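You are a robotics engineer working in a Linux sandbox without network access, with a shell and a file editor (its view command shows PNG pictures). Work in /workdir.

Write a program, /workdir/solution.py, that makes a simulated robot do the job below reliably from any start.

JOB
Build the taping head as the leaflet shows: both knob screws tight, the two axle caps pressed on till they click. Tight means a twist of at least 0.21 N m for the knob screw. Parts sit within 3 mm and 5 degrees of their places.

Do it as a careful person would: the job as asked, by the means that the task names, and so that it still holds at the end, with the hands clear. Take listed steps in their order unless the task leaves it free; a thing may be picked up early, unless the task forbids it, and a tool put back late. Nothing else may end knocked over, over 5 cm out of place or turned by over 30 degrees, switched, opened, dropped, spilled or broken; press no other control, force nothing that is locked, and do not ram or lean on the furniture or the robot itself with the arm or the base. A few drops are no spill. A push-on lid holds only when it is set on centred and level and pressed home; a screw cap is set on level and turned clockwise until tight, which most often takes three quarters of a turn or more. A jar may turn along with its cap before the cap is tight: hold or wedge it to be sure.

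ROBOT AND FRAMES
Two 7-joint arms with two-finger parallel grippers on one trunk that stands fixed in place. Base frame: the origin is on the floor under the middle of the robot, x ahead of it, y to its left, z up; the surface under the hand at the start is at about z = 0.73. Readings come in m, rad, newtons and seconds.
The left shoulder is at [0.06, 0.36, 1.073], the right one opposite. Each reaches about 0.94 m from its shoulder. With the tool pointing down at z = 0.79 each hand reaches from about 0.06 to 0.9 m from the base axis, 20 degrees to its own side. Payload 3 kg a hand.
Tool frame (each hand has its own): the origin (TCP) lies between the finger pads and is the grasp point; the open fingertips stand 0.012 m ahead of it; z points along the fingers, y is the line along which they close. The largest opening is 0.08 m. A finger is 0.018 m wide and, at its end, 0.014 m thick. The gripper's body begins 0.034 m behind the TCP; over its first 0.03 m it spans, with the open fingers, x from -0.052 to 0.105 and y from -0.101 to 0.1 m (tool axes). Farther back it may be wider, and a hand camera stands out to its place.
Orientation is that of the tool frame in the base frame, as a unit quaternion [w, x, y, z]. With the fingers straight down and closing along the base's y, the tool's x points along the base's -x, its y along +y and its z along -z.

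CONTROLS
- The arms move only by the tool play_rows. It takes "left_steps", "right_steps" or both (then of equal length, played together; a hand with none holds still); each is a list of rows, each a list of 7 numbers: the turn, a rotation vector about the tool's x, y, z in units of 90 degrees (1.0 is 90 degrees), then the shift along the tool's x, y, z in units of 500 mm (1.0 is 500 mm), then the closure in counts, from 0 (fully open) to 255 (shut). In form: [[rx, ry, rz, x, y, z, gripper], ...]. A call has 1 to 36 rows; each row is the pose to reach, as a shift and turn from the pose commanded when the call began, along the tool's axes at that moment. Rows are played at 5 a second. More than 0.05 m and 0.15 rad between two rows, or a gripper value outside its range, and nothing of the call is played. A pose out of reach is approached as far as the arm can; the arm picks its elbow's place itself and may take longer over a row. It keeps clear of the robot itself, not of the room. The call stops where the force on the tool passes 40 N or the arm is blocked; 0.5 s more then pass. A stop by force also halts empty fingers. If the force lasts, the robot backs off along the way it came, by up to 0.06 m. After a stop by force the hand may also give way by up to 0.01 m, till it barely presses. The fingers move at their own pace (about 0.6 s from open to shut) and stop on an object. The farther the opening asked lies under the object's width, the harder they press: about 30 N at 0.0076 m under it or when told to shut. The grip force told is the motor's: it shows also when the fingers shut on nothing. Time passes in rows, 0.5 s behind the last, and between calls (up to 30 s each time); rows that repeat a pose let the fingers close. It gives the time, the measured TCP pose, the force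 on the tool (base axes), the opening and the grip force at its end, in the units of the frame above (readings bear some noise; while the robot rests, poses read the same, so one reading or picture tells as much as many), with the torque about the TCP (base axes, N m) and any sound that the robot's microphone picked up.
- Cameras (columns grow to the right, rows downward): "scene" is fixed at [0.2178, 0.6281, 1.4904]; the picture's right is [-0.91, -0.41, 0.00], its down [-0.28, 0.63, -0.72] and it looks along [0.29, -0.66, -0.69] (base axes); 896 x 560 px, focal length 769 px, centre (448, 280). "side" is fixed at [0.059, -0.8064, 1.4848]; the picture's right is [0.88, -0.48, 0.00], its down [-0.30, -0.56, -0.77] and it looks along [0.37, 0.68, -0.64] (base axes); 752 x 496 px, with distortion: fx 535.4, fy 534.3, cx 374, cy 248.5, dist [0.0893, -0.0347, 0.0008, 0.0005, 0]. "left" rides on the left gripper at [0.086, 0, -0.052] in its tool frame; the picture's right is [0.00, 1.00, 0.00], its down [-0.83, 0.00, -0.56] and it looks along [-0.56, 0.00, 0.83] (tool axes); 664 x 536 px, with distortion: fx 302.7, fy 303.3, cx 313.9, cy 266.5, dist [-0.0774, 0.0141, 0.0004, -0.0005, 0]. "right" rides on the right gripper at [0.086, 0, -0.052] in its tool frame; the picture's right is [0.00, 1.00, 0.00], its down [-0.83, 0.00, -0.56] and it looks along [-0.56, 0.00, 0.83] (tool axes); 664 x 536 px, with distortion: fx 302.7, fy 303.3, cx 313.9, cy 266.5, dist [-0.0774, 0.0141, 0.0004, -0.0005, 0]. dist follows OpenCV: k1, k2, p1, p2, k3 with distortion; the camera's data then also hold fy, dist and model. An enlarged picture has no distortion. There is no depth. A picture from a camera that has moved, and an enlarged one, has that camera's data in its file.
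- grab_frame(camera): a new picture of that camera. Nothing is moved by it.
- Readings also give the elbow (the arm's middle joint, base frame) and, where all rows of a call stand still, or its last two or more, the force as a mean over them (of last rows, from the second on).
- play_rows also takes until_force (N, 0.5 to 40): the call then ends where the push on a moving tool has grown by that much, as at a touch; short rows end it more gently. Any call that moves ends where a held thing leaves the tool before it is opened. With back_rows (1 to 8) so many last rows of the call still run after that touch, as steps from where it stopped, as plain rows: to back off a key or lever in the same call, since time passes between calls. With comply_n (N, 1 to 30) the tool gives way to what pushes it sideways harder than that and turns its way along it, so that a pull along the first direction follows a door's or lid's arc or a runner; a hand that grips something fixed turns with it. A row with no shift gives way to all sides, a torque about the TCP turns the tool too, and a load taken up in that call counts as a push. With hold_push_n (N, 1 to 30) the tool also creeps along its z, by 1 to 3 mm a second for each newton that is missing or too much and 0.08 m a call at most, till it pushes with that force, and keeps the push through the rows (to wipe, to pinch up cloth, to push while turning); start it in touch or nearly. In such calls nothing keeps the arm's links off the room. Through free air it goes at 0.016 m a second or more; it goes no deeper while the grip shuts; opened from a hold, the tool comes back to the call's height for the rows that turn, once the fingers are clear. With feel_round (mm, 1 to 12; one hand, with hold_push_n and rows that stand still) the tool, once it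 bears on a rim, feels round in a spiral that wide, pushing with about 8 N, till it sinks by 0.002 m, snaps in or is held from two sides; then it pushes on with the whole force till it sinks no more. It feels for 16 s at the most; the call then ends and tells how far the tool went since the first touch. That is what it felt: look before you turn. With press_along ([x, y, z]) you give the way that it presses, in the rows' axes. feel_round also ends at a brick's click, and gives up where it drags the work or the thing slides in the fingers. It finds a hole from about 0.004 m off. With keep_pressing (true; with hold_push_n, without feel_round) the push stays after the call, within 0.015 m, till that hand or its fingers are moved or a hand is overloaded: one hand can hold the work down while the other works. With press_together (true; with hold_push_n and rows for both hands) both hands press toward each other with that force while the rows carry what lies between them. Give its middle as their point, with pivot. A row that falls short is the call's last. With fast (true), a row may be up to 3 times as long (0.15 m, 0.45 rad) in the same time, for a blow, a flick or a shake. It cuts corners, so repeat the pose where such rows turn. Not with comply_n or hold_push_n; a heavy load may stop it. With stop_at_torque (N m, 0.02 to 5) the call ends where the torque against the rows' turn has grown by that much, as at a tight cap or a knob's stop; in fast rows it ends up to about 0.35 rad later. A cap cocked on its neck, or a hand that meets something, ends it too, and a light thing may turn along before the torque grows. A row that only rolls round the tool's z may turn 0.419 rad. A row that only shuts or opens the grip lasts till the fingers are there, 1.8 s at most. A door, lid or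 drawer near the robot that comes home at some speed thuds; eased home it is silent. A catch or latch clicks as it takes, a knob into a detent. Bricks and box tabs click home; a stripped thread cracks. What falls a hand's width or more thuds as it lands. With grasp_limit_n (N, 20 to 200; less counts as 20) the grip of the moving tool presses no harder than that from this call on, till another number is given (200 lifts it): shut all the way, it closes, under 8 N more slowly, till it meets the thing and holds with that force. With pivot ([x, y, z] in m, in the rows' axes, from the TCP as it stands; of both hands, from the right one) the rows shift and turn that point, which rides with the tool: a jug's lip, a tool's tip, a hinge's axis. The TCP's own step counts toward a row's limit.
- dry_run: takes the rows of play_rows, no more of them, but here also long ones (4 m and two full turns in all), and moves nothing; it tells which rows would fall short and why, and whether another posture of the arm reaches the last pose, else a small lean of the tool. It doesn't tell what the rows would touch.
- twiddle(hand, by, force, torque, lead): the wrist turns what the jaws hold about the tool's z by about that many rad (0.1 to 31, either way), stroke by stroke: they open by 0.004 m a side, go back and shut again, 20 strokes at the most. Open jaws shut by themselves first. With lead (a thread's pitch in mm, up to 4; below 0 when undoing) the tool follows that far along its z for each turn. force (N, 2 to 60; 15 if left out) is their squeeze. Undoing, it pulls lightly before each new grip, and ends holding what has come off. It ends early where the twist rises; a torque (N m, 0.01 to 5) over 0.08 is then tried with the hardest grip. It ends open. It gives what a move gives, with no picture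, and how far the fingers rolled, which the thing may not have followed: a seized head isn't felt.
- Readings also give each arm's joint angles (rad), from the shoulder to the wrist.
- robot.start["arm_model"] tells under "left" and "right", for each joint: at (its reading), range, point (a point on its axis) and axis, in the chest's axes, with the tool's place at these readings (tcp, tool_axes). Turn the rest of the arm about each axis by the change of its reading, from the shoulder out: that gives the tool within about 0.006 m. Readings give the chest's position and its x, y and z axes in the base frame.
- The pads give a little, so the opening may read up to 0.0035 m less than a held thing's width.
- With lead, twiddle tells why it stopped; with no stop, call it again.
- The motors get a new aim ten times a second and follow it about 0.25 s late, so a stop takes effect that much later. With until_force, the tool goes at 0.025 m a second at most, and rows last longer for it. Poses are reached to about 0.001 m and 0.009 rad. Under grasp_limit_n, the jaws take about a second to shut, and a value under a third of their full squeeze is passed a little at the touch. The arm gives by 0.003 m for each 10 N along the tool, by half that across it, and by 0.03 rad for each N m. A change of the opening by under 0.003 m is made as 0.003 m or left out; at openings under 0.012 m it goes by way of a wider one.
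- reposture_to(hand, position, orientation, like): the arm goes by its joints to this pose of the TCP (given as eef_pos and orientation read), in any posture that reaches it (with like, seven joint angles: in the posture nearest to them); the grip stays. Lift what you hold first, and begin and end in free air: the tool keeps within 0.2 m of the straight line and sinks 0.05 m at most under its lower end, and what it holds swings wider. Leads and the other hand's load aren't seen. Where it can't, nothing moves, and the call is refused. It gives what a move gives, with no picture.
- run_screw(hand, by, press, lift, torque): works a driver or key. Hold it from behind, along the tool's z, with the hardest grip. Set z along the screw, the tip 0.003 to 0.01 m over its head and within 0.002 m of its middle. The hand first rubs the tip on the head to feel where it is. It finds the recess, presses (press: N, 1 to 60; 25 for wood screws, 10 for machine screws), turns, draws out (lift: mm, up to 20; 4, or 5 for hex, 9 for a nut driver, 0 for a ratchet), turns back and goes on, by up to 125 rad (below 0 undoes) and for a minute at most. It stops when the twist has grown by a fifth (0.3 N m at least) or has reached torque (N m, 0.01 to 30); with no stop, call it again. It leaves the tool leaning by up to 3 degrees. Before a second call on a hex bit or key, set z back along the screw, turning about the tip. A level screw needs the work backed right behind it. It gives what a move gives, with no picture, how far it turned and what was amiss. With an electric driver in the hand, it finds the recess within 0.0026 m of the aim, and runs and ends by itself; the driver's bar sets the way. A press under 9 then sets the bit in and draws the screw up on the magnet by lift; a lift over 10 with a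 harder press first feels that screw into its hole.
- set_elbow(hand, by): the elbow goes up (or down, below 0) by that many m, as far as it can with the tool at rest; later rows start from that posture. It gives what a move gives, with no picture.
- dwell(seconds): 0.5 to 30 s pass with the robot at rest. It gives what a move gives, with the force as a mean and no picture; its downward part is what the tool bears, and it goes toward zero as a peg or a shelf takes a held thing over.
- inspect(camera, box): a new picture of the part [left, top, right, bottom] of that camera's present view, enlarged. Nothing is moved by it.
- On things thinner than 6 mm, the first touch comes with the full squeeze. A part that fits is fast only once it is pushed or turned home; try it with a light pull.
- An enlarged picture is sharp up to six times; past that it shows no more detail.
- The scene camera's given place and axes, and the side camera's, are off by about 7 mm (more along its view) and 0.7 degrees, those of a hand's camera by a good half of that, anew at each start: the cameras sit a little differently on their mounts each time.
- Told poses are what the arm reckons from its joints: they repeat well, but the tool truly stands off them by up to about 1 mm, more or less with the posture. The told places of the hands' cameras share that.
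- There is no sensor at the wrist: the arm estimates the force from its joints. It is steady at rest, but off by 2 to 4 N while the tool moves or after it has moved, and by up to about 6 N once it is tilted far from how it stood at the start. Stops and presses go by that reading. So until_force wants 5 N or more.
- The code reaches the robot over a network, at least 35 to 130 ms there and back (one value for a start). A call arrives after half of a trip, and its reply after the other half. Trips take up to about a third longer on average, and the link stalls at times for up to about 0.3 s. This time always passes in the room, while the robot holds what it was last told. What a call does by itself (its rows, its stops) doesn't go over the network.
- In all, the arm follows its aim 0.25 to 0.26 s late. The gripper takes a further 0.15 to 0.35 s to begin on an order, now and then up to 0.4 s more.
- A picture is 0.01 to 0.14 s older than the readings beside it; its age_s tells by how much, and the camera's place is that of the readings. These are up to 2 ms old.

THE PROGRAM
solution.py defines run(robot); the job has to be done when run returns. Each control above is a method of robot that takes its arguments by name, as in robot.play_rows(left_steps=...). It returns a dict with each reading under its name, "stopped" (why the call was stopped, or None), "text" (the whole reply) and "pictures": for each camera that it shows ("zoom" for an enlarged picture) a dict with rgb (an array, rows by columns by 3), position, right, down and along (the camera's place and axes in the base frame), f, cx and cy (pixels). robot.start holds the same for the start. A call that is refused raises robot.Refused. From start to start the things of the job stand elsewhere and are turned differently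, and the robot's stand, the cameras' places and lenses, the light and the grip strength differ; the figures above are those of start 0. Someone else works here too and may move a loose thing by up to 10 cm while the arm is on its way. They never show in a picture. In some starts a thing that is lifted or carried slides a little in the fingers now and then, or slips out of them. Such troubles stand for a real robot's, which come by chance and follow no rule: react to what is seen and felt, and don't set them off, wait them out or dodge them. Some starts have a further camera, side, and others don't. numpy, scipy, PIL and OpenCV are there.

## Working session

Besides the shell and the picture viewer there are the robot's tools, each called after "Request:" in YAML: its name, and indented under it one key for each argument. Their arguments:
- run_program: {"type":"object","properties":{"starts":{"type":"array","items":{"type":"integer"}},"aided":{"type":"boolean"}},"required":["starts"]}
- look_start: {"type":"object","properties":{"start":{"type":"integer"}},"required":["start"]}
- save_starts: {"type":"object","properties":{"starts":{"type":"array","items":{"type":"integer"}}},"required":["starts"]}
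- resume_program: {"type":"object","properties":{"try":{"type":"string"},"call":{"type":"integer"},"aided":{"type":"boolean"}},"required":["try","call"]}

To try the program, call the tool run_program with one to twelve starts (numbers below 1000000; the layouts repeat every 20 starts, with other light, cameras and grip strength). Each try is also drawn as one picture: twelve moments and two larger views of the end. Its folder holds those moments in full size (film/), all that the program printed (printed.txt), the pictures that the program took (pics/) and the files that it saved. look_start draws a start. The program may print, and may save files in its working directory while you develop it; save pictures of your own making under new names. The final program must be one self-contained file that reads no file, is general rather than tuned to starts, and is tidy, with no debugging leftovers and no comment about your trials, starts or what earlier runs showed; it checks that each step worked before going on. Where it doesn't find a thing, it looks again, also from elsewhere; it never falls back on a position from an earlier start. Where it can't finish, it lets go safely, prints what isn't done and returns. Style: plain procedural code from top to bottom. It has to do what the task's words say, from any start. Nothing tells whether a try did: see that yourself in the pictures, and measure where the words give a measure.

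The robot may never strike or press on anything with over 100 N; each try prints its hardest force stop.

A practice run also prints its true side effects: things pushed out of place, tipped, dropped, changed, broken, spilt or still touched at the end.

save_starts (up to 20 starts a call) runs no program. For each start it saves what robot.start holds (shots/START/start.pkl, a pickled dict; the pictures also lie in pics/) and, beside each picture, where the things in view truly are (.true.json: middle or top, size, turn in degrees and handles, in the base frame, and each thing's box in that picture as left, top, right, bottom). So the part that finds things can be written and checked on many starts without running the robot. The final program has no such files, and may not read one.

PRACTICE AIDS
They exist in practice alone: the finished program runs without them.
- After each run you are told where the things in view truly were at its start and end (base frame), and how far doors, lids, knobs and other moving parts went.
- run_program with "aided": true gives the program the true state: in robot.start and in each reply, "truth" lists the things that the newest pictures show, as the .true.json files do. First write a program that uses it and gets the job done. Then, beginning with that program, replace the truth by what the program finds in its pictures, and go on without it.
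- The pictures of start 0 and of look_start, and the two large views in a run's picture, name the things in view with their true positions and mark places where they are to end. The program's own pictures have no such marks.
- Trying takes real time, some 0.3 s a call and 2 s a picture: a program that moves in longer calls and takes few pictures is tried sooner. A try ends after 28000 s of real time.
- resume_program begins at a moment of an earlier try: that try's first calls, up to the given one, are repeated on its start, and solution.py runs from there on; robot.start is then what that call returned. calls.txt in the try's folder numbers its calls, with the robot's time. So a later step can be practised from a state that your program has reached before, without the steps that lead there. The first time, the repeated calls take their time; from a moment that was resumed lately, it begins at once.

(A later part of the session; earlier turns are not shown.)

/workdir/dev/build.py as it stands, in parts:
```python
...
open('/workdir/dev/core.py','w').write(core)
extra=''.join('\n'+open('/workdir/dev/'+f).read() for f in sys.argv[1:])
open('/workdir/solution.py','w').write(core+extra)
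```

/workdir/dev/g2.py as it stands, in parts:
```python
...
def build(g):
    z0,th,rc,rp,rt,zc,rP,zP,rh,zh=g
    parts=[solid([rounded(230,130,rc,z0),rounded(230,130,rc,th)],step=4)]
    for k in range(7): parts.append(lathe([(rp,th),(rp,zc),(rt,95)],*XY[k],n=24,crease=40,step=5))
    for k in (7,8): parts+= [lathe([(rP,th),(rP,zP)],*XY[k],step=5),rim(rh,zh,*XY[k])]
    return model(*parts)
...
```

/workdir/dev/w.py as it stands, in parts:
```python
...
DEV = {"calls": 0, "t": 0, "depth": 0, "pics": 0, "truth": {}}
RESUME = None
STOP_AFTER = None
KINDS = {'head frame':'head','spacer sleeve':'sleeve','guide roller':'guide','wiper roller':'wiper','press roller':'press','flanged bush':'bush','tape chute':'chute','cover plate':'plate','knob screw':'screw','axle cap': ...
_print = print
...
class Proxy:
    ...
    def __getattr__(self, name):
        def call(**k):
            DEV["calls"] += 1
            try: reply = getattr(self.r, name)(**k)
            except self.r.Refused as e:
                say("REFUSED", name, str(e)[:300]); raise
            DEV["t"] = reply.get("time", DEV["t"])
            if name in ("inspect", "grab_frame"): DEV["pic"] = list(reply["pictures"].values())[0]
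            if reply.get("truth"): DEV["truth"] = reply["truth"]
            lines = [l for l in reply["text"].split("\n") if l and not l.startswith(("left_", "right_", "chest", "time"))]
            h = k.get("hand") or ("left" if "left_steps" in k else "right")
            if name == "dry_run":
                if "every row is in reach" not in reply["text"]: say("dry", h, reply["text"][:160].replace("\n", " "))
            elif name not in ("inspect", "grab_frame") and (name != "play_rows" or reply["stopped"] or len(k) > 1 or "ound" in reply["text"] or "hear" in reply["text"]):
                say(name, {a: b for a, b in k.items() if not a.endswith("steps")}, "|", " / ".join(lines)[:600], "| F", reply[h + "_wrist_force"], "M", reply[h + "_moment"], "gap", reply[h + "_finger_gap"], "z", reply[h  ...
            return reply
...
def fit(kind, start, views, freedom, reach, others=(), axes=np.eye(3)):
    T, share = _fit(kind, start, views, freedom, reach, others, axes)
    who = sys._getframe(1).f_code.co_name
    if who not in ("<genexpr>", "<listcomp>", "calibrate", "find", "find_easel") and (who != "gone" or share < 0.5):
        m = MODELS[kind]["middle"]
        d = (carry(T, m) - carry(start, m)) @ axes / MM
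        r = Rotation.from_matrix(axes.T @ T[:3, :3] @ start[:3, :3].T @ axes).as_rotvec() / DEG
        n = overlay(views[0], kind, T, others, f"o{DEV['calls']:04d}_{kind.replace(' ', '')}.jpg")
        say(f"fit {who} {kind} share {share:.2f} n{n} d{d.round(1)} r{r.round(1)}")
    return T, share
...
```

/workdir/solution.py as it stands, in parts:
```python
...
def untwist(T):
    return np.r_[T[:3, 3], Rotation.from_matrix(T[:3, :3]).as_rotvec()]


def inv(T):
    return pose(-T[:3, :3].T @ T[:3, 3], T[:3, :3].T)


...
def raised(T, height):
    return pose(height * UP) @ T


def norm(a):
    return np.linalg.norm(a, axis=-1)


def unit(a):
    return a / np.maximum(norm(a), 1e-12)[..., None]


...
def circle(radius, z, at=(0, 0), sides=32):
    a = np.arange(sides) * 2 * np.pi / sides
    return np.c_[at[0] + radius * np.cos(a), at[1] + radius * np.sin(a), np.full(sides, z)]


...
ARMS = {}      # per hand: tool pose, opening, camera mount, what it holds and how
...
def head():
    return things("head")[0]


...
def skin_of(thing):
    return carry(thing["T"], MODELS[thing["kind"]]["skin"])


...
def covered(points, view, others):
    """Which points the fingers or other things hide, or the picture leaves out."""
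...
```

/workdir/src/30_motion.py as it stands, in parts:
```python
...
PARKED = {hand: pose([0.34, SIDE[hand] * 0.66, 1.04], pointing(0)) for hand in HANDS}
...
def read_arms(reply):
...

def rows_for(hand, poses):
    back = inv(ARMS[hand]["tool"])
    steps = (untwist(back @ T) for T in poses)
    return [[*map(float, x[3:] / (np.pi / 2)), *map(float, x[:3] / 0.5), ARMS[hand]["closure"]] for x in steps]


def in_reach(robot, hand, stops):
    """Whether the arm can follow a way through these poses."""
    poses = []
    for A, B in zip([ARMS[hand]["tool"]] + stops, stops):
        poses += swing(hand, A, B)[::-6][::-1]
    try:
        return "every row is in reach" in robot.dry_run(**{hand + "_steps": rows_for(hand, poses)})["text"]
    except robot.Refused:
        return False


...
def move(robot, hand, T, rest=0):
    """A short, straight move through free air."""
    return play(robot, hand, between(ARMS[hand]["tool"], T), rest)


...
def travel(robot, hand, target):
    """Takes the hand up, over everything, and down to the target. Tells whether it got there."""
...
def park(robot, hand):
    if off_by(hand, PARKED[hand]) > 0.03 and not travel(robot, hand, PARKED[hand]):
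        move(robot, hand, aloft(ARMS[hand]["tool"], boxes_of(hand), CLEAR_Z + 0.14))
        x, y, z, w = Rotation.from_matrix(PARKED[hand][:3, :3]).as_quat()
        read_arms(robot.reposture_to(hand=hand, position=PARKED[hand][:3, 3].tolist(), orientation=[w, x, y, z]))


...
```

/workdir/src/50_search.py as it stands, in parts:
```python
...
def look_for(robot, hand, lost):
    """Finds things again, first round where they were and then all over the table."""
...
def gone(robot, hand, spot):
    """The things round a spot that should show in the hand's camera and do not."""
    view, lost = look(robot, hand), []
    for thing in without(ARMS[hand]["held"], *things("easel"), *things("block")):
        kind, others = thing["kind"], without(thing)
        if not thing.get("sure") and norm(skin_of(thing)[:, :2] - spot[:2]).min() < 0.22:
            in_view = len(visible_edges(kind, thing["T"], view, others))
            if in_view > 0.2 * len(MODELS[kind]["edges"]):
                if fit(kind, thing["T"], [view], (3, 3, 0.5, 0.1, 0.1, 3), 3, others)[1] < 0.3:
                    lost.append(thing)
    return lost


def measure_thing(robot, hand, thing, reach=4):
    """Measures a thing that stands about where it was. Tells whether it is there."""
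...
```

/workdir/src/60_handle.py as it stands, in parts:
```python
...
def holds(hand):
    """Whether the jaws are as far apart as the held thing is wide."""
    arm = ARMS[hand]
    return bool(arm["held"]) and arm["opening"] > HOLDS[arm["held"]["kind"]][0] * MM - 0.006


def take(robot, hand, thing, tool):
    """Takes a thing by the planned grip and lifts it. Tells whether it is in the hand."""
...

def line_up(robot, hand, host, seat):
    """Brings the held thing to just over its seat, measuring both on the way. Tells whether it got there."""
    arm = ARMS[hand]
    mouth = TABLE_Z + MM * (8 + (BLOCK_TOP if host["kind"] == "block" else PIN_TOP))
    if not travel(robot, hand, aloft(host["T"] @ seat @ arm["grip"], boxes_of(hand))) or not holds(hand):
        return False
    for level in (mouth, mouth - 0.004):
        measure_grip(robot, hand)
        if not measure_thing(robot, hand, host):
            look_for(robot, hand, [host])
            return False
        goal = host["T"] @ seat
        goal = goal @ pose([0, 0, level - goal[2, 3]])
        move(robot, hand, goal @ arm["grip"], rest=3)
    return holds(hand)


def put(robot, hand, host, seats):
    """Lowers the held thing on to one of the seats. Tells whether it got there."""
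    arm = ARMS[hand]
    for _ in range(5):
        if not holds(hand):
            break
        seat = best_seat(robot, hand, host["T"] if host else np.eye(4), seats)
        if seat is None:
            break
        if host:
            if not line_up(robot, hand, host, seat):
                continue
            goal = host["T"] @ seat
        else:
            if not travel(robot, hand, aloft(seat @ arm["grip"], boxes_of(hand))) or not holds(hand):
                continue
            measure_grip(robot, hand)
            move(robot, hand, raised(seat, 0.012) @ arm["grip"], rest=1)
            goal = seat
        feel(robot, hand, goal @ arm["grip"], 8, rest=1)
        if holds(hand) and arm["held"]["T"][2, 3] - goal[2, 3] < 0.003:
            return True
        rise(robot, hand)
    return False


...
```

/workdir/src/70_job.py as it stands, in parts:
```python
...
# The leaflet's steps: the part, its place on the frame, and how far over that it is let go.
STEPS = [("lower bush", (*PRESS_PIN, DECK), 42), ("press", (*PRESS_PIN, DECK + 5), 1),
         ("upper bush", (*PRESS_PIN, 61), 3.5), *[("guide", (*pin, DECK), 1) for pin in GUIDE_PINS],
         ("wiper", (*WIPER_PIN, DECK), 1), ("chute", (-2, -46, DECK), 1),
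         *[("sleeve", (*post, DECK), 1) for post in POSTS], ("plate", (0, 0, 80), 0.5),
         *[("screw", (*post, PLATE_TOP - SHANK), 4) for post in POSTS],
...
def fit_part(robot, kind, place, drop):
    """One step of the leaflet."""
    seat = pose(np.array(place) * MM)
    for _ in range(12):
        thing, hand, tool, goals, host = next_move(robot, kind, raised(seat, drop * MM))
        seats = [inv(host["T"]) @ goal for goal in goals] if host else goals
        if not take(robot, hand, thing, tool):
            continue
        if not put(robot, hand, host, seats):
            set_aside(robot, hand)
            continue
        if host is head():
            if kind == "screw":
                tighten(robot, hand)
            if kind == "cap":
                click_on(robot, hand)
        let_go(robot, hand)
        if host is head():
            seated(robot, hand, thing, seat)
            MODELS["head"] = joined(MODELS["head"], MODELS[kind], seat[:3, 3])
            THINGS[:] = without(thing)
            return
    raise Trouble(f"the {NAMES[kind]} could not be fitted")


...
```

```bash
cd /workdir; wc -l runs/012_start0/log.txt; grep -n "=====" runs/012_start0/log.txt; head -90 runs/012_start0/log.txt | cut -c1-260
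```

```text
987 runs/012_start0/log.txt
20:[61 72s] ===== step 0 lower bush
38:[88 112s] ===== step 1 press
56:[115 140s] ===== step 2 upper bush
74:[142 165s] ===== step 3 guide
98:[180 203s] ===== step 4 guide
116:[207 230s] ===== step 5 guide
134:[234 262s] ===== step 6 wiper
152:[261 292s] ===== step 7 chute
170:[288 322s] ===== step 8 sleeve
188:[315 349s] ===== step 9 sleeve
206:[342 379s] ===== step 10 plate
[0 0s] > take_stock 
[28 30s]  find head ['[ 0.442 -0.01   0.784] 1.38 t0']
[43 48s]  < calibrate = 0.0001553624240240436 cpu1.1
[44 48s]  dry right right hand would fall short: row 6, 7 (row 6: joint 2, 7 at its end (1 is at the shoulder); short by 0.058 m and 2.339 rad; another posture of the arm reaches t
[44 48s]  travel FAILED right [ 0.34 -0.66  1.04]y0t0.0 at [ 0.4418 -0.01    0.98  ]y-152t0.5
[46 54s]  reposture_to {'hand': 'right', 'position': [0.34, -0.66, 1.04], 'orientation': [np.float64(6.123233995736766e-17), np.float64(0.0), np.float64(1.0), np.float64(0.0)]} |  | F [-0.9, -2.3, 0.6] M [0.19, -0.1, -0.09] gap 0.0802 z 1.04
[61 72s]  < calibrate = 0.00012773872168801527 cpu1.0
[61 72s]  find block ['[ 0.566 -0.391  0.745] 1.58 t0']
[61 72s]  find plate ['[ 0.456 -0.455  0.745] 1.53 t0']
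[61 72s]  find press ['[0.58  0.057 0.759] 1.31 t0']
[61 72s]  find wiper ['[0.648 0.198 0.763] 1.39 t0']
[61 72s]  find chute ['[0.465 0.263 0.763] 1.26 t0']
[61 72s]  find sleeve ['[0.688 0.316 0.764] 1.28 t0', '[0.49  0.192 0.764] 1.22 t0']
[61 72s]  find guide ['[0.42  0.236 0.763] 1.24 t0', '[0.334 0.174 0.763] 1.07 t0', '[ 0.336 -0.032  0.763] 1.04 t0']
[61 72s]  find upper bush ['[0.415 0.151 0.739] 1.56 t0']
[61 72s]  find lower bush ['[ 0.321 -0.161  0.739] 1.51 t0']
[61 72s]  find screw ['[ 0.649 -0.327  0.741] 1.43 t66', '[ 0.576 -0.258  0.74 ] 1.43 t65']
[61 72s]  find cap ['[ 0.585 -0.486  0.739] 1.60 t0', '[ 0.512 -0.186  0.738] 1.48 t0']
[61 72s] < take_stock = None cpu18.4
[61 72s] ===== step 0 lower bush
[63 72s] < next_move = (lower bush@[ 0.321 -0.161  0.739], left, [ 0.3211 -0.1613  0.7482]y-122t0.0, ([ 0.4576 -0.051   0.7845]y-85t0.0), head@[ 0.444 -0.008  0.78 ]) cpu0.2
[63 72s] > take  left lower bush@[ 0.321 -0.161  0.739] [ 0.3211 -0.1613  0.7482]y-122t0.0
[68 90s]  fit measure_thing lower bush share 0.98 n188 d[-1.6  1.1  0.6] r[-0.   0.  -0.6]
[70 93s]  fit measure_thing lower bush share 1.00 n169 d[0.4 0.3 0.6] r[-0.   0.   0.1]
[72 95s]  play_rows {'until_force': 10} | left joints allow a turn about the tool's z of: [3.316, -3.665] | F [-0.7, 0.3, 2.1] M [-0.13, -0.11, 0.08] gap 0.0277 z 0.7488
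[74 100s] < take = True cpu0.2
[74 100s] > put  left head@[ 0.444 -0.008  0.78 ] ([0.044 0.01  0.054]y0t0.0)
[78 102s]   fit measure_grip lower bush share 0.99 n107 d[-0.3 -0.3  0.1] r[ 0.1 -0.8 -0. ]
[79 102s]   fit measure_thing head share 0.96 n557 d[-0.2 -0.1  0.4] r[-0.   0.1 -0. ]
[81 104s]   fit measure_grip lower bush share 0.96 n107 d[-0. -0. -0.] r[0.1 0.  0. ]
[82 104s]   fit measure_thing head share 0.97 n481 d[ 0.2  0.  -0.1] r[-0.  0.  0.]
[83 105s]  < line_up = True cpu0.3
[84 108s]  play_rows {'until_force': 8} | left joints allow a turn about the tool's z of: [3.491, -3.491] | F [0.0, -0.1, 0.4] M [-0.03, -0.06, -0.02] gap 0.0152 z 0.8027
[84 108s] < put = True cpu0.3
[87 112s]  fit measure_thing head share 0.97 n509 d[-0.1  0.   0.1] r[ 0. -0. -0.]
[88 112s]  fit seated lower bush share 0.99 n159 d[0.2 0.3 1. ] r[-0.2 -0.1 -0. ]
[88 112s] < seated = True cpu0.1
[88 112s] ===== step 1 press
[90 112s] < next_move = (press@[0.58  0.057 0.759], left, [0.5798 0.0567 0.7805]y-134t0.0, ([ 0.4574 -0.0511  0.7488]y-85t0.1), head@[ 0.443 -0.008  0.78 ]) cpu0.2
[90 112s] > take  left press@[0.58  0.057 0.759] [0.5798 0.0567 0.7805]y-134t0.0
[95 116s]  fit measure_thing press share 0.94 n212 d[-0.8  0.7  0.4] r[ 0.   0.  -3.7]
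[97 118s]  fit measure_thing press share 0.94 n192 d[ 0.4  0.  -0.3] r[-0.   0.  -0.7]
[99 121s]  play_rows {'until_force': 10} | left joints allow a turn about the tool's z of: [2.443, -4.538] | F [0.1, 1.5, 0.8] M [-0.07, -0.01, -0.12] gap 0.06 z 0.78
[101 126s] < take = True cpu0.3
[101 126s] > put  left head@[ 0.443 -0.008  0.78 ] ([0.044 0.01  0.018]y0t0.0)
[105 129s]   fit measure_grip press share 0.92 n169 d[ 0.1 -0.2  0.1] r[ 0.  -0.  -0.1]
[106 129s]   fit measure_thing head share 0.90 n652 d[ 0.1  0.  -0.1] r[-0. -0.  0.]
[108 130s]   fit measure_grip press share 0.88 n168 d[ 0. -0.  0.] r[ 0. -0. -0.]
[109 130s]   fit measure_thing head share 0.89 n590 d[ 0.1 -0.1 -0. ] r[-0.  0. -0.]
[110 132s]  < line_up = True cpu0.3
[111 136s]  play_rows {'until_force': 8} | left joints allow a turn about the tool's z of: [3.665, -3.491] | F [0.8, -1.1, 0.0] M [0.06, -0.06, -0.01] gap 0.0475 z 0.7983
[111 136s] < put = True cpu0.3
[114 140s]  fit measure_thing head share 0.96 n485 d[-0.2  0.   0.2] r[ 0.  0. -0.]
[115 140s]  fit seated press share 0.98 n207 d[-0.1  0.4  0.9] r[ 0.  -0.  -0.3]
[115 140s] < seated = True cpu0.2
[115 140s] ===== step 2 upper bush
[117 140s] < next_move = (upper bush@[0.415 0.151 0.739], left, [0.4151 0.1498 0.7545]y-80t15.0, ([ 0.4574 -0.0511  0.7955]y-85t0.1), head@[ 0.443 -0.008  0.78 ]) cpu0.2
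[117 140s] > take  left upper bush@[0.415 0.151 0.739] [0.4151 0.1498 0.7545]y-80t15.0
[122 144s]  fit measure_thing upper bush share 1.00 n100 d[-0.6  0.8  0.5] r[-0.  -0.   0.2]
[124 146s]  fit measure_thing upper bush share 0.99 n103 d[-0.2  0.1  0.4] r[-0.   0.  -0.3]
[126 148s]  play_rows {'until_force': 10} | left joints allow a turn about the tool's z of: [3.665, -3.491] | F [1.3, -3.0, 1.9] M [0.3, 0.01, 0.0] gap 0.0414 z 0.7545
[128 154s] < take = True cpu0.2
[128 154s] > put  left head@[ 0.443 -0.008  0.78 ] ([0.044  0.01   0.0645]y0t0.0)
[132 156s]   fit measure_grip upper bush share 0.99 n90 d[ 0.6 -0.3 -0.2] r[0.2 0.5 0.1]
[133 156s]   fit measure_thing head share 0.90 n826 d[ 0.2  0.3 -0.1] r[ 0.1 -0.  -0. ]
[135 158s]   fit measure_grip upper bush share 0.99 n90 d[ 0.1 -0.  -0. ] r[0.1 0.  0. ]
[136 158s]   fit measure_thing head share 0.92 n716 d[ 0.1 -0.4  0.1] r[ 0. -0.  0.]
[137 160s]  < line_up = True cpu0.3
[138 162s]  play_rows {'until_force': 8} | left joints allow a turn about the tool's z of: [3.84, -2.967] | F [-0.3, -0.6, 3.2] M [0.05, 0.04, -0.07] gap 0.0285 z 0.8186
[138 162s] < put = True cpu0.3
[141 165s]  fit measure_thing head share 0.91 n830 d[ 0.1  0.2 -0. ] r[ 0. -0. -0.]
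[142 165s]  fit seated upper bush share 0.98 n92 d[-0.1  0.2  1.2] r[-0.1 -0.   0. ]
[142 165s] < seated = True cpu0.2
[142 165s] ===== step 3 guide
[144 165s] < next_move = (guide@[0.42  0.236 0.763], left, [0.4196 0.236  0.7875]y-2t0.0, ([0.4773 0.0834 0.744 ]y-85t0.1), head@[ 0.444 -0.008  0.78 ]) cpu0.6
[144 165s] > take  left guide@[0.42  0.236 0.763] [0.4196 0.236  0.7875]y-2t0.0
[149 170s]  fit measure_thing guide share 0.98 n140 d[-0.1  0.1  0.3] r[-0.   0.   1.4]
[151 172s]  fit measure_thing guide share 0.98 n134 d[ 0.2 -0.  -0.1] r[-0.   0.   0.5]
[153 175s]  play_rows {'until_force': 10} | left joints allow a turn about the tool's z of: [4.887, -2.618] | F [-0.4, 0.6, 2.5] M [-0.11, -0.11, 0.07] gap 0.0365 z 0.7872
[155 180s] < take = True cpu0.2
[155 180s] > put  left head@[ 0.444 -0.008  0.78 ] ([-0.088  0.042  0.013]y0t0.0)
[159 183s]   fit measure_grip guide share 0.96 n104 d[-0.2 -0.4 -0. ] r[ 0.4  0.  -0. ]
[160 183s]   fit measure_thing head share 0.91 n659 d[-0.1 -0.3 -0.3] r[-0.1  0.1 -0. ]
[162 185s]   fit measure_grip guide share 0.95 n104 d[-0.  0.  0.] r[ 0.  0. -0.]
[163 185s]   fit measure_thing head share 0.93 n578 d[-0.   0.3 -0.1] r[-0.  0. -0.]
[164 186s]  < line_up = True cpu0.4
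[165 188s]  play_rows {'until_force': 8} | left joints allow a turn about the tool's z of: [3.665, -2.793] / stopped in row 3 (left hand): the force on the tool changed by as much as was asked; the commanded pose now lies on the row's line, as far along as the
[170 192s]   fit measure_grip guide share 0.91 n104 d[ 0. -0.  0.] r[-0. -0. -0.]
[171 192s]   fit measure_thing head share 0.94 n506 d[ 0.3 -0.3  0.3] r[-0. -0.  0.]
[173 193s]   fit measure_grip guide share 0.96 n104 d[0. 0. 0.] r[ 0.  0. -0.]
```

```bash
cd /workdir && sed -i 's/ left joints allow a turn about the tool.s z of: \[[^]]*\]//; s/ right joints allow a turn about the tool.s z of: \[[^]]*\]//' runs/012_start0/log.txt; sed -n '88p;91,260p' runs/012_start0/log.txt | grep -v "^.*> put\|< line_up = True\|< put = True\|< take = True\|next_move\|> take" | cut -c1-400 | awk 'NR<8 || /seated [a-z]|step|stopped|gone/ || NR>75'
```

```text
[170 192s]   fit measure_grip guide share 0.91 n104 d[ 0. -0.  0.] r[-0. -0. -0.]
[174 193s]   fit measure_thing head share 0.93 n451 d[-0.3 -0.1 -0. ] r[ 0. -0. -0.]
[176 199s]  play_rows {'until_force': 8} | | F [-1.4, 0.6, 0.4] M [-0.02, -0.25, 0.0] gap 0.0232 z 0.8003
[179 203s]  fit measure_thing head share 0.91 n723 d[0.1 0.3 0.2] r[-0. -0.  0.]
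[180 203s]  fit seated guide share 0.99 n123 d[-0.4  0.2  1.4] r[ 0. -0.  0.]
[180 203s] < seated = True cpu0.2
[180 203s] ===== step 4 guide
[207 230s]  fit seated guide share 0.98 n123 d[-0.2  0.4  1. ] r[-0. -0.  0.]
[207 230s] ===== step 5 guide
[234 262s]  fit seated guide share 0.98 n125 d[0.2 0.3 1.1] r[-0.  0.  0.]
[234 262s] ===== step 6 wiper
[261 292s]  fit seated wiper share 1.00 n128 d[0.3 0.4 0.8] r[-0.1 -0.  -0.1]
[261 292s] ===== step 7 chute
[288 322s]  fit seated chute share 0.84 n134 d[-0.  -0.1  0.1] r[-0.1 -0.   0. ]
[288 322s] ===== step 8 sleeve
[315 349s]  fit seated sleeve share 1.00 n143 d[-0.3  0.5  0.7] r[-0.1 -0.1 -0. ]
[315 349s] ===== step 9 sleeve
[341 379s]  fit measure_thing head share 0.93 n721 d[ 0.2 -0.1  0.1] r[ 0. -0. -0.]
[342 379s]  fit seated sleeve share 1.00 n143 d[ 0.3 -0.2  0.6] r[-0. -0.  0.]
[342 379s] < seated = True cpu0.3
[342 379s] ===== step 10 plate
[351 391s]  fit measure_thing plate share 0.93 n401 d[-0.1  0.5 -0.2] r[-0. -0.  0.]
[353 393s]  fit measure_thing plate share 0.91 n281 d[-0.1  0.  -0. ] r[-0.1  0.   0. ]
[355 396s]  play_rows {'until_force': 10} | | F [-1.8, -1.0, 0.5] M [-0.03, -0.19, -0.19] gap 0.0274 z 0.7514
[361 405s]   fit measure_grip plate share 0.86 n220 d[-0.6 -0.4 -0. ] r[-0.4 -0.2 -0. ]
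[362 405s]   fit measure_thing head share 0.00 n0 d[0. 0. 0.] r[0. 0. 0.]
[362 405s]   > look_for  right (head@[ 0.443 -0.009  0.781])
[371 417s]    find head []
[372 417s]    dry right right hand would fall short: row 6, 7 (row 6: joint 2, 7 at its end (1 is at the shoulder); short by 0.064 m and 2.339 rad; another posture of the arm reaches t
[372 417s]    travel FAILED right [ 0.34 -0.66  1.04]y0t0.0 at [ 0.4435 -0.0082  0.98  ]y-172t5.2
[374 422s]    reposture_to {'hand': 'right', 'position': [0.34, -0.66, 1.04], 'orientation': [np.float64(6.123233995736766e-17), np.float64(0.0), np.float64(1.0), np.float64(0.0)]} |  | F [-0.3, -1.1, -2.9] M [0.11, -0.17, -0.07] gap 0.016 z 1.0393
[400 449s]    find head ['[ 0.444 -0.008  0.78 ] 1.33 t0']
[400 449s]   < look_for = None cpu4.2
[400 449s]  < line_up = False cpu4.3
[404 457s]   fit measure_grip plate share 0.85 n232 d[ 0.1 -0.1  0. ] r[-0.  0.  0.]
[405 457s]   fit measure_thing head share 0.00 n0 d[0. 0. 0.] r[0. 0. 0.]
[405 457s]   > look_for  right (head@[ 0.444 -0.008  0.78 ])
[414 470s]    find head []
[415 470s]    dry right right hand would fall short: row 6, 7 (row 6: joint 2, 7 at its end (1 is at the shoulder); short by 0.064 m and 2.339 rad; another posture of the arm reaches t
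[415 470s]    travel FAILED right [ 0.34 -0.66  1.04]y0t0.0 at [ 0.4444 -0.0086  0.9803]y-173t5.3
[417 474s]    reposture_to {'hand': 'right', 'position': [0.34, -0.66, 1.04], 'orientation': [np.float64(6.123233995736766e-17), np.float64(0.0), np.float64(1.0), np.float64(0.0)]} |  | F [-0.4, -1.8, -3.9] M [0.14, -0.11, -0.09] gap 0.016 z 1.0402
[443 502s]    find head ['[ 0.444 -0.008  0.78 ] 1.34 t0']
[443 502s]   < look_for = None cpu4.4
[443 502s]  < line_up = False cpu4.5
[447 509s]   fit measure_grip plate share 0.86 n231 d[-0.  0. -0.] r[ 0.  0. -0.]
[448 509s]   fit measure_thing head share 0.00 n0 d[0. 0. 0.] r[0. 0. 0.]
[448 509s]   > look_for  right (head@[ 0.444 -0.008  0.78 ])
[457 522s]    find head []
[458 522s]    dry right right hand would fall short: row 6, 7 (row 6: joint 2, 7 at its end (1 is at the shoulder); short by 0.063 m and 2.356 rad; another posture of the arm reaches t
[458 522s]    travel FAILED right [ 0.34 -0.66  1.04]y0t0.0 at [ 0.4439 -0.0087  0.9801]y-173t5.0
[460 527s]    reposture_to {'hand': 'right', 'position': [0.34, -0.66, 1.04], 'orientation': [np.float64(6.123233995736766e-17), np.float64(0.0), np.float64(1.0), np.float64(0.0)]} |  | F [-0.2, -0.3, -3.7] M [-0.1, -0.05, -0.08] gap 0.016 z 1.0397
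[486 555s]    find head ['[ 0.444 -0.008  0.78 ] 1.34 t0']
[486 555s]   < look_for = None cpu4.2
[486 555s]  < line_up = False cpu4.4
[490 562s]   fit measure_grip plate share 0.86 n232 d[-0. -0. -0.] r[ 0. -0.  0.]
[491 562s]   fit measure_thing head share 0.00 n0 d[0. 0. 0.] r[0. 0. 0.]
[491 562s]   > look_for  right (head@[ 0.444 -0.008  0.78 ])
[500 575s]    find head []
[501 575s]    dry right right hand would fall short: row 6, 7 (row 6: joint 2, 7 at its end (1 is at the shoulder); short by 0.063 m and 2.356 rad; another posture of the arm reaches t
[501 575s]    travel FAILED right [ 0.34 -0.66  1.04]y0t0.0 at [ 0.4441 -0.008   0.9808]y-173t5.2
[503 580s]    reposture_to {'hand': 'right', 'position': [0.34, -0.66, 1.04], 'orientation': [np.float64(6.123233995736766e-17), np.float64(0.0), np.float64(1.0), np.float64(0.0)]} |  | F [-0.8, -1.3, -4.0] M [0.06, -0.15, -0.18] gap 0.016 z 1.0395
[529 608s]    find head ['[ 0.444 -0.008  0.78 ] 1.33 t0']
[529 608s]   < look_for = None cpu4.5
[529 608s]  < line_up = False cpu4.7
[533 615s]   fit measure_grip plate share 0.86 n232 d[-0. -0. -0.] r[-0.  0. -0.]
[534 615s]   fit measure_thing head share 0.00 n0 d[0. 0. 0.] r[0. 0. 0.]
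[534 615s]   > look_for  right (head@[ 0.444 -0.008  0.78 ])
[543 628s]    find head []
[544 628s]    dry right right hand would fall short: row 6, 7 (row 6: joint 2, 7 at its end (1 is at the shoulder); short by 0.063 m and 2.356 rad; another posture of the arm reaches t
[544 628s]    travel FAILED right [ 0.34 -0.66  1.04]y0t0.0 at [ 0.4446 -0.0078  0.9806]y-173t5.2
[546 633s]    reposture_to {'hand': 'right', 'position': [0.34, -0.66, 1.04], 'orientation': [np.float64(6.123233995736766e-17), np.float64(0.0), np.float64(1.0), np.float64(0.0)]} |  | F [-0.4, -0.7, -3.8] M [0.0, -0.19, -0.43] gap 0.016 z 1.0398
```

```bash
cd /workdir && grep -n "stopped in row" runs/012_start0/log.txt | head -3 | cut -c1-600; python - <<'E'
p='src/30_motion.py'; s=open(p).read()
old=s[s.index("def rows_for("):s.index("def in_reach(")]
new='''def rows_for(hand, poses):
    """Rows for these poses; a turn runs on past the half circle."""
    back, rows, last = inv(ARMS[hand]["tool"]), [], np.zeros(3)
    for T in poses:
        x = untwist(back @ T)
        last = min(x[3:], x[3:] - 2 * np.pi * unit(x[3:]), key=lambda turned: norm(turned - last))
        rows.append([*map(float, last / (np.pi / 2)), *map(float, x[:3] / 0.5), ARMS[hand]["closure"]])
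    return rows


'''
s=s.replace(old,new)
s=s.replace('''        x, y, z, w = Rotation.from_matrix(PARKED[hand][:3, :3]).as_quat()
        read_arms(robot.reposture_to(hand=hand, position=PARKED[hand][:3, 3].tolist(), orientation=[w, x, y, z]))''','''        read_arms(robot.reposture_to(hand=hand, position=PARKED[hand][:3, 3].tolist(), orientation=[0, 0, 1, 0]))''')
open(p,'w').write(s)

p='src/50_search.py'; s=open(p).read()
old=s[s.index("        if not thing.get(\"sure\")"):s.index("    return lost\n")]
new='''        points = skin_of(thing)
        if thing.get("sure") or norm(points[:, :2] - spot[:2]).min() > 0.22 or covered(points, view, others).mean() > 0.4:
            continue
        if fit(kind, thing["T"], [view], (3, 3, 0.5, 0.1, 0.1, 3), 3, others)[1] < 0.3:
            lost.append(thing)
'''
s=s.replace(old,new)
open(p,'w').write(s)

p='src/60_handle.py'; s=open(p).read()
s=s.replace('''        if not measure_thing(robot, hand, host):
''','''        if arm["held"]["kind"] != "plate" and not measure_thing(robot, hand, host):
''')
s=s.replace('''    for _ in range(5):
        if not holds(hand):''','''    for _ in range(1 if host and arm["held"]["kind"] == "plate" else 4):
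        if not holds(hand):''')
s=s.replace('''def line_up(''','''def sight(robot, hand, seat, grip):
    """Measures the head with the empty hand from where the plate, which hides it, is to be put on."""
    over = raised(head()["T"] @ seat @ grip, 0.07)
    if travel(robot, hand, over) and measure_thing(robot, hand, head()):
        move(robot, hand, raised(head()["T"] @ seat @ grip, 0.05), rest=3)
        if measure_thing(robot, hand, head()):
            return True
    look_for(robot, hand, [head()])
    return False


def line_up(''')
open(p,'w').write(s)

p='src/70_job.py'; s=open(p).read()
s=s.replace('''        if not take(robot''','''        if kind == "plate" and host and not sight(robot, hand, seat, inv(thing["T"]) @ tool):
            continue
        if not take(robot''')
s=s.replace("DECK), 1)","DECK), 1.5)").replace("DECK + 5), 1)","DECK + 5), 1.5)").replace("80), 0.5)","80), 1)")
open(p,'w').write(s)

p='dev/w.py'; s=open(p).read()
s=s.replace('''            DEV["calls"] += 1
''','''            DEV["calls"] += 1
            if DEV["calls"] > MAX_CALLS: raise RuntimeError("too many calls")
''')
s=s.replace("STOP_AFTER = None","STOP_AFTER = None\nMAX_CALLS = 900")
s=s.replace('''("left_", "right_", "chest", "time")''','''("left_", "right_", "chest", "time", "left joints", "right joints")''')
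s=s.replace("share < 0.5)","share < 0.55)")
open(p,'w').write(s)
p='dev/build.py'; s=open(p).read()
s=s.replace('''extra=''.join('\\n'+open('/workdir/dev/'+f).read() for f in sys.argv[1:])''','''extra=''.join('\\n'+(open('/workdir/dev/'+f).read() if f.endswith('.py') else f+'\\n') for f in sys.argv[1:])''')
open(p,'w').write(s)
E
python dev/build.py w.py 'RESUME=("012_start0",10); MAX_CALLS=600' && tail -3 solution.py; sed -n '340,344p' runs/012_start0/calls.txt
```

```text
87:[165 188s]  play_rows {'until_force': 8} | / stopped in row 3 (left hand): the force on the tool changed by as much as was asked; the commanded pose now lies on the row's line, as far along as the tool got | F [-0.8, 0.4, 0.7] M [-0.05, -0.02, -0.05] gap 0.0232 z 0.8793
    say("end")

RESUME=("012_start0",10); MAX_CALLS=600
340 379.4 s play_rows
341 379.5 s inspect
342 379.8 s inspect
343 380.0 s dry_run
344 386.1 s play_rows
```

Request:
resume_program:
  try: "012_start0"
  call: 342

```text
start 0: the program ran to its end; ended at 861 s after 219 calls; force stops 0; side effects: none; picture: runs/013_start0/film.png
truly, at the start (base frame, m): head frame middle [0.445, -0.008, 0.778], turned -85.0 degrees; spacer sleeve middle [0.491, 0.192, 0.764], turned -99.0 degrees; spacer sleeve middle [0.689, 0.316, 0.764], turned 137.0 degrees; guide roller middle [0.421, 0.236, 0.763], turned 148.0 degrees; guide roller middle [0.336, -0.032, 0.763], turned -83.0 degrees; guide roller middle [0.335, 0.174, 0.763], turned 112.0 degrees; wiper roller middle [0.649, 0.198, 0.763], turned -75.0 degrees; press roller middle [0.58, 0.057, 0.758], turned -97.0 degrees; flanged bush middle [0.321, -0.161, 0.739], turned 178.0 degrees; flanged bush middle [0.415, 0.152, 0.739], turned -76.0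 degrees; tape chute middle [0.466, 0.263, 0.763], turned -85.0 degrees; cover plate middle [0.455, -0.454, 0.746], turned -92.0 degrees; knob screw middle [0.648, -0.326, 0.74], turned -102.0 degrees; knob screw middle [0.575, -0.257, 0.74], turned 71.0 degrees; axle cap middle [0.512, -0.185, 0.738], turned 26.0 degrees; axle cap middle [0.583, -0.485, 0.738], turned -34.0 degrees
truly, at the end (base frame, m): head frame middle [0.444, -0.009, 0.778], turned -85.0 degrees; spacer sleeve middle [0.387, 0.084, 0.777], turned -116.0 degrees; spacer sleeve middle [0.501, -0.102, 0.777], turned 96.0 degrees; guide roller middle [0.477, 0.083, 0.776], turned 63.0 degrees; guide roller middle [0.433, 0.046, 0.776], turned 30.0 degrees; guide roller middle [0.486, 0.007, 0.776], turned 108.0 degrees; wiper roller middle [0.415, -0.104, 0.776], turned -115.0 degrees; press roller middle [0.458, -0.051, 0.777], turned -44.0 degrees; flanged bush middle [0.458, -0.052, 0.752], turned -154.0 degrees; flanged bush middle [0.458, -0.052, 0.801], turned -60.0 degrees; tape chute middle [0.399, -0.011, 0.776], turned -85.0 degrees; cover plate middle [0.444, -0.009, 0.826], turned -85.0 degrees; knob screw middle [0.387, 0.084, 0.821], turned -29.0 degrees; knob screw middle [0.501, -0.102, 0.821], turned 169.0 degrees; axle cap middle [0.415, -0.104, 0.825], turned 16.0 degrees; axle cap middle [0.458, -0.052, 0.825], turned -20.0 degrees
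```

```bash
cd /workdir; cut -c1-700 runs/013_start0/log.txt | grep -v "> put\|< line_up = True\|< put = True\|< take = True\|> take"
```

```text
[342 0s] ===== step 10 plate
[346 386s] < next_move = (plate@[ 0.456 -0.455  0.745], right, [ 0.4542 -0.4552  0.7508]y88t0.0, ([ 0.4434 -0.0086  0.8122]y-85t0.0), head@[ 0.443 -0.009  0.781]) cpu0.0
[349 391s] fit measure_thing head share 0.80 n1562 d[ 2.2  0.2 -0.6] r[-0.1 -0.  -0.1]
[351 393s] fit measure_thing head share 0.79 n1477 d[-0.   0.1  0.1] r[ 0.  0. -0.]
[356 399s]  fit measure_thing plate share 0.93 n400 d[-0.1  0.7 -0.3] r[-0. -0.  0.]
[358 401s]  fit measure_thing plate share 0.92 n280 d[-0.1 -0.4 -0. ] r[-0.1  0.   0. ]
[360 404s]  play_rows {'until_force': 10} |  | F [-1.9, -1.6, 0.5] M [0.16, -0.49, -0.05] gap 0.0274 z 0.7513
[366 412s]   fit measure_grip plate share 0.84 n218 d[-0.1 -0.4 -0.4] r[-0.3  0.  -0.4]
[368 414s]   fit measure_grip plate share 0.85 n225 d[ 0.1 -0.1  0.1] r[-0.   0.1  0. ]
[370 417s]  play_rows {'until_force': 8} |  | F [-0.6, -1.6, -2.3] M [0.26, -0.24, -0.01] gap 0.016 z 0.833
[373 420s]  fit measure_thing head share 0.94 n185 d[ 0.1  0.  -0.5] r[-0.  -0.  -0.1]
[374 420s]  fit seated plate share 0.93 n246 d[-0.4  0.3  0.3] r[ 0.1 -0.1  0.1]
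[374 420s] < seated = True cpu0.3
[374 420s] ===== step 11 screw
[376 420s] < next_move = (screw@[ 0.649 -0.327  0.741], right, [ 0.6506 -0.3212  0.7501]y77t25.0, ([ 0.3441 -0.24    0.7332]y0t65.5, [ 0.3462 -0.248   0.7332]y30t65.5, [ 0.352  -0.2538  0.7332]y60t65.5, [ 0.36   -0.2559  0.7332]y90t65.5, [ 0.3738 -0.248   0.7332]y-210t65.5), None) cpu1.8
[381 427s]  fit measure_thing screw share 0.95 n172 d[-0.   0.6 -0.3] r[ 0.  -0.   1.9]
[383 429s]  fit measure_thing screw share 0.90 n161 d[ 0.3  0.7 -0.1] r[-0.   0.  -0.3]
[385 432s]  play_rows {'until_force': 10} |  | F [-0.3, 0.7, 1.1] M [-0.29, -0.13, -0.1] gap 0.0399 z 0.751
[391 440s]  fit measure_grip screw share 0.90 n143 d[ 0.6 -0.2 -0.2] r[ 0.   0.9 -0.1]
[393 443s]  play_rows {'until_force': 8} |  | F [0.1, 0.2, 3.5] M [-0.25, -0.28, -0.01] gap 0.027 z 0.7513
[397 447s] < next_move = (screw@[ 0.42 -0.36  0.74], right, [ 0.4204 -0.3479  0.7492]y90t35.0, ([ 0.5663 -0.4227  0.7483]y-270t0.0, [ 0.5661 -0.3587  0.7483]y-270t0.0), block@[ 0.566 -0.391  0.745]) cpu0.1
[401 451s]  fit gone screw share 0.33 n134 d[-0.5 -0.4 -0. ] r[-0.  -0.   1.9]
[402 451s]  fit measure_thing screw share 0.99 n134 d[-4.2 -0.8 -0.2] r[ 0.  0. 11.]
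[404 454s]  fit measure_thing screw share 0.97 n132 d[ 0.1  0.3 -0.3] r[ 0.  0. -0.]
[406 457s]  play_rows {'until_force': 10} |  | F [-1.6, -2.3, 0.1] M [0.25, -0.25, -0.02] gap 0.0399 z 0.749
[412 465s]   fit measure_grip screw share 0.97 n97 d[-0.  -0.3 -0.2] r[-0.  -0.6 -0. ]
[413 465s]   fit measure_thing block share 1.00 n175 d[ 0.2  0.8 -0.3] r[ 0. -0.  0.]
[415 468s]   fit measure_grip screw share 0.97 n115 d[-0.7 -0.   0.4] r[-0.  -0.1 -0. ]
[416 468s]   fit measure_thing block share 0.95 n172 d[-0.1  0.3 -0.3] r[-0.  -0.   0.1]
[418 471s]  play_rows {'until_force': 8} | stopped in row 5 (right hand): the force on the tool changed by as much as was asked; the commanded pose now lies on the row's line, as far along as the tool got | F [-0.8, -0.1, 1.6] M [-0.04, -0.21, 0.02] gap 0.027 z 0.7808
[422 475s] < next_move = (screw@[ 0.567 -0.422  0.766], right, [ 0.567  -0.422   0.7811]y41t1.7, ([0.3888 0.085  0.807 ]y-85t0.1), head@[ 0.446 -0.008  0.787]) cpu0.0
[427 478s]  fit measure_thing screw share 0.99 n88 d[-1.1 -0.8  0.1] r[ 0.   0.  -1.4]
[429 480s]  fit measure_thing screw share 0.99 n95 d[ 0.2 -0.1 -0.1] r[-0.   0.  -2.1]
[431 483s]  play_rows {'until_force': 10} |  | F [-0.8, -1.3, 0.7] M [0.02, -0.13, -0.06] gap 0.0399 z 0.7817
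[437 492s]   fit measure_grip screw share 1.00 n95 d[-0.3 -0.2  0.3] r[ 0.1 -0.2  0. ]
[438 492s]   fit measure_thing head share 0.86 n360 d[-0.   0.3  0.1] r[0.3 0.1 0.1]
[440 494s]   fit measure_grip screw share 1.00 n95 d[-0.  -0.   0.1] r[ 0. -0.  0.]
[441 494s]   fit measure_thing head share 0.91 n300 d[-0.3  0.1 -0.5] r[ 0.3  0.  -0.1]
[443 498s]  play_rows {'until_force': 8} | stopped in row 6 (right hand): the force on the tool changed by as much as was asked; the commanded pose now lies on the row's line, as far along as the tool got | F [0.2, 0.3, 0.4] M [-0.19, -0.01, -0.17] gap 0.0266 z 0.8434
[443 498s] > tighten  right
[444 564s]  twiddle {'hand': 'right', 'by': 20, 'torque': 0.3, 'lead': 1.25} | fingers rolled: 18.85 / strokes: 7 | F [-0.7, -2.3, 0.3] M [0.0, -0.3, -0.05] gap 0.0418 z 0.839
[445 622s]  twiddle {'hand': 'right', 'by': 20, 'torque': 0.3, 'lead': 1.25} | fingers rolled: 10.821 / strokes: 6 / stopped: the twist at the wrist rose to the torque asked for | F [-0.2, -1.1, -0.3] M [0.09, -0.21, -0.05] gap 0.0414 z 0.838
[445 622s] < tighten = True cpu0.1
[448 625s]  fit measure_thing head share 0.87 n553 d[-0.2 -0.4  0.8] r[-0.5 -0.2  0.4]
[449 625s]  fit seated screw share 0.99 n97 d[0.  0.  0.5] r[ 0.  0. -0.]
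[449 625s] < seated = True cpu0.3
[449 625s] ===== step 12 screw
[451 625s] < next_move = (screw@[ 0.576 -0.258  0.74 ], right, [ 0.5686 -0.2667  0.7496]y49t25.0, ([ 0.5664 -0.4217  0.7478]y-270t0.1, [ 0.5662 -0.3577  0.7478]y-270t0.1), block@[ 0.566 -0.39   0.745]) cpu0.1
[456 631s]  fit measure_thing screw share 0.99 n93 d[-0.2  1.2 -0.1] r[-0.   0.   1.1]
[458 633s]  fit measure_thing screw share 0.95 n64 d[0.4 0.4 0.2] r[-0.   0.  -0.2]
[460 636s]  play_rows {'until_force': 10} |  | F [-1.1, -1.0, -0.2] M [0.13, -0.16, 0.25] gap 0.0395 z 0.7502
[466 644s]   fit measure_grip screw share 0.99 n77 d[-0.1 -0.1 -0.3] r[-0.1  0.  -0.1]
[467 644s]   fit measure_thing block share 1.00 n99 d[-0.6 -0.8  0.3] r[-0.  -0.  -0.1]
[469 646s]   fit measure_grip screw share 1.00 n77 d[-0.2 -0.   0.2] r[-0. -0.  0.]
[470 646s]   fit measure_thing block share 1.00 n72 d[ 0.2  0.3 -0. ] r[-0.  0. -0.]
[472 649s]  play_rows {'until_force': 8} |  | F [-1.3, -3.0, 0.7] M [0.3, -0.18, -0.4] gap 0.0266 z 0.7798
[476 653s] < next_move = (screw@[ 0.566 -0.358  0.765], right, [ 0.5657 -0.3584  0.7809]y40t1.4, ([ 0.5025 -0.1009  0.8077]y-84t0.1), head@[ 0.445 -0.008  0.788]) cpu0.0
[481 656s]  fit measure_thing screw share 0.98 n88 d[0.6 0.2 0.1] r[-0.   0.   0.4]
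[483 658s]  fit measure_thing screw share 1.00 n82 d[ 0.1  0.5 -0.1] r[-0.   0.   0.2]
[485 661s]  play_rows {'until_force': 10} |  | F [-0.4, -3.1, 0.1] M [0.39, -0.13, -0.08] gap 0.0395 z 0.781
[491 668s]   fit measure_grip screw share 1.00 n96 d[-0.5 -0.2 -0.5] r[-0.4 -0.2  0. ]
[492 668s]   fit measure_thing head share 0.85 n695 d[-0.5  0.2 -0.3] r[0.1 0.1 0. ]
[494 670s]   fit measure_grip screw share 0.99 n96 d[-0.  0.  0.] r[-0.1  0.   0. ]
[495 670s]   fit measure_thing head share 0.84 n668 d[0.  0.1 0.2] r[-0.  -0.1  0. ]
[497 674s]  play_rows {'until_force': 8} | stopped in row 6 (right hand): the force on the tool changed by as much as was asked; the commanded pose now lies on the row's line, as far along as the tool got | F [-0.3, -1.2, 0.3] M [0.03, -0.35, -0.24] gap 0.0266 z 0.842
[497 674s] > tighten  right
[498 739s]  twiddle {'hand': 'right', 'by': 20, 'torque': 0.3, 'lead': 1.25} | fingers rolled: 19.024 / strokes: 7 | F [-0.5, -2.3, 0.2] M [0.25, -0.21, -0.13] gap 0.0414 z 0.8378
[499 797s]  twiddle {'hand': 'right', 'by': 20, 'torque': 0.3, 'lead': 1.25} | fingers rolled: 10.385 / strokes: 6 / stopped: the twist at the wrist rose to the torque asked for | F [-1.7, -0.5, -0.4] M [0.12, -0.4, -0.07] gap 0.0414 z 0.8353
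[499 797s] < tighten = True cpu0.1
[502 800s]  fit measure_thing head share 0.87 n576 d[-0.  -0.6 -0.3] r[-0.   0.  -0.2]
[503 800s]  fit seated screw share 1.00 n96 d[ 0.3 -0.2  0.3] r[-0.  -0.   0.1]
[503 800s] < seated = True cpu0.4
[503 800s] ===== step 13 cap
[505 800s] < next_move = (cap@[ 0.585 -0.486  0.739], right, [ 0.5847 -0.4856  0.7453]y73t0.0, ([ 0.4588 -0.0512  0.8192]y-84t0.1), head@[ 0.445 -0.008  0.787]) cpu0.5
[510 806s]  fit measure_thing cap share 0.97 n90 d[-0.4  0.2 -0.1] r[ 0.  -0.   0.2]
[512 808s]  fit measure_thing cap share 1.00 n88 d[ 0.1  0.2 -0.3] r[ 0.  -0.   0.2]
[514 811s]  play_rows {'until_force': 10} |  | F [-0.4, -1.1, 1.4] M [0.05, -0.11, -0.15] gap 0.0296 z 0.7456
[520 820s]   fit measure_grip cap share 1.00 n62 d[-1.4 -0.3  1. ] r[-0.1 -1.2 -0. ]
[521 820s]   fit measure_thing head share 0.94 n574 d[0.1 0.1 0. ] r[-0.   0.2  0. ]
[523 822s]   fit measure_grip cap share 1.00 n61 d[-0.1 -0.   0.1] r[ 0.1 -0.1  0. ]
[524 822s]   fit measure_thing head share 0.96 n539 d[-0.2  0.   0.2] r[-0.  -0.2  0. ]
[526 825s]  play_rows {'until_force': 8} |  | F [1.8, 1.8, 1.1] M [-0.02, -0.17, -0.17] gap 0.0171 z 0.8359
[526 825s] > click_on  right
[527 826s]  play_rows {'until_force': 30} | heard: snap | F [-3.5, -0.8, 21.7] M [0.08, -0.11, -0.29] gap 0.0171 z 0.8322
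[527 826s] < click_on = True cpu0.0
[530 830s]  fit measure_thing head share 0.94 n556 d[ 0.2 -0.1 -0. ] r[ 0.  -0.1 -0.1]
[531 830s]  fit seated cap share 1.00 n90 d[ 0.1 -0.   1.1] r[ 0.2  0.1 -0. ]
[531 830s] < seated = True cpu0.4
[531 830s] ===== step 14 cap
[533 830s] < next_move = (cap@[ 0.512 -0.186  0.738], right, [ 0.5124 -0.186   0.745 ]y-265t0.0, ([ 0.4156 -0.1035  0.8193]y-84t0.2), head@[ 0.445 -0.008  0.787]) cpu0.3
[538 834s]  fit measure_thing cap share 0.99 n91 d[ 0.5  0.6 -0.1] r[0.  0.  0.3]
[540 836s]  fit measure_thing cap share 1.00 n89 d[-0.1  0.3 -0.2] r[0.  0.  0.3]
[542 839s]  play_rows {'until_force': 10} |  | F [-0.4, -2.2, -0.2] M [0.04, -0.22, -0.05] gap 0.03 z 0.7457
[548 846s]   fit measure_grip cap share 1.00 n61 d[-1.7 -0.3  0.5] r[ 0.1 -0.8  0. ]
[549 846s]   fit measure_thing head share 0.85 n553 d[ 0.1 -0.1  0.2] r[-0.  0. -0.]
[551 848s]   fit measure_grip cap share 1.00 n61 d[-0.2 -0.   0.1] r[0.1 0.  0. ]
[552 848s]   fit measure_thing head share 0.79 n556 d[-0.3 -0.  -0.1] r[-0.   0.1  0. ]
[554 850s]  play_rows {'until_force': 8} |  | F [-2.2, 1.1, 0.1] M [0.16, -0.37, -0.11] gap 0.0171 z 0.8362
[554 850s] > click_on  right
[555 852s]  play_rows {'until_force': 30} | heard: snap | F [-8.9, -3.4, 22.2] M [0.25, -0.36, -0.12] gap 0.0175 z 0.831
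[555 852s] < click_on = True cpu0.0
[558 855s]  fit measure_thing head share 0.79 n718 d[0.2 0.1 0.1] r[ 0.  0. -0.]
[559 855s]  fit seated cap share 1.00 n90 d[0.1 0.1 0.8] r[0.2 0.  0. ]
[559 855s] < seated = True cpu0.5
[561 861s] end
```

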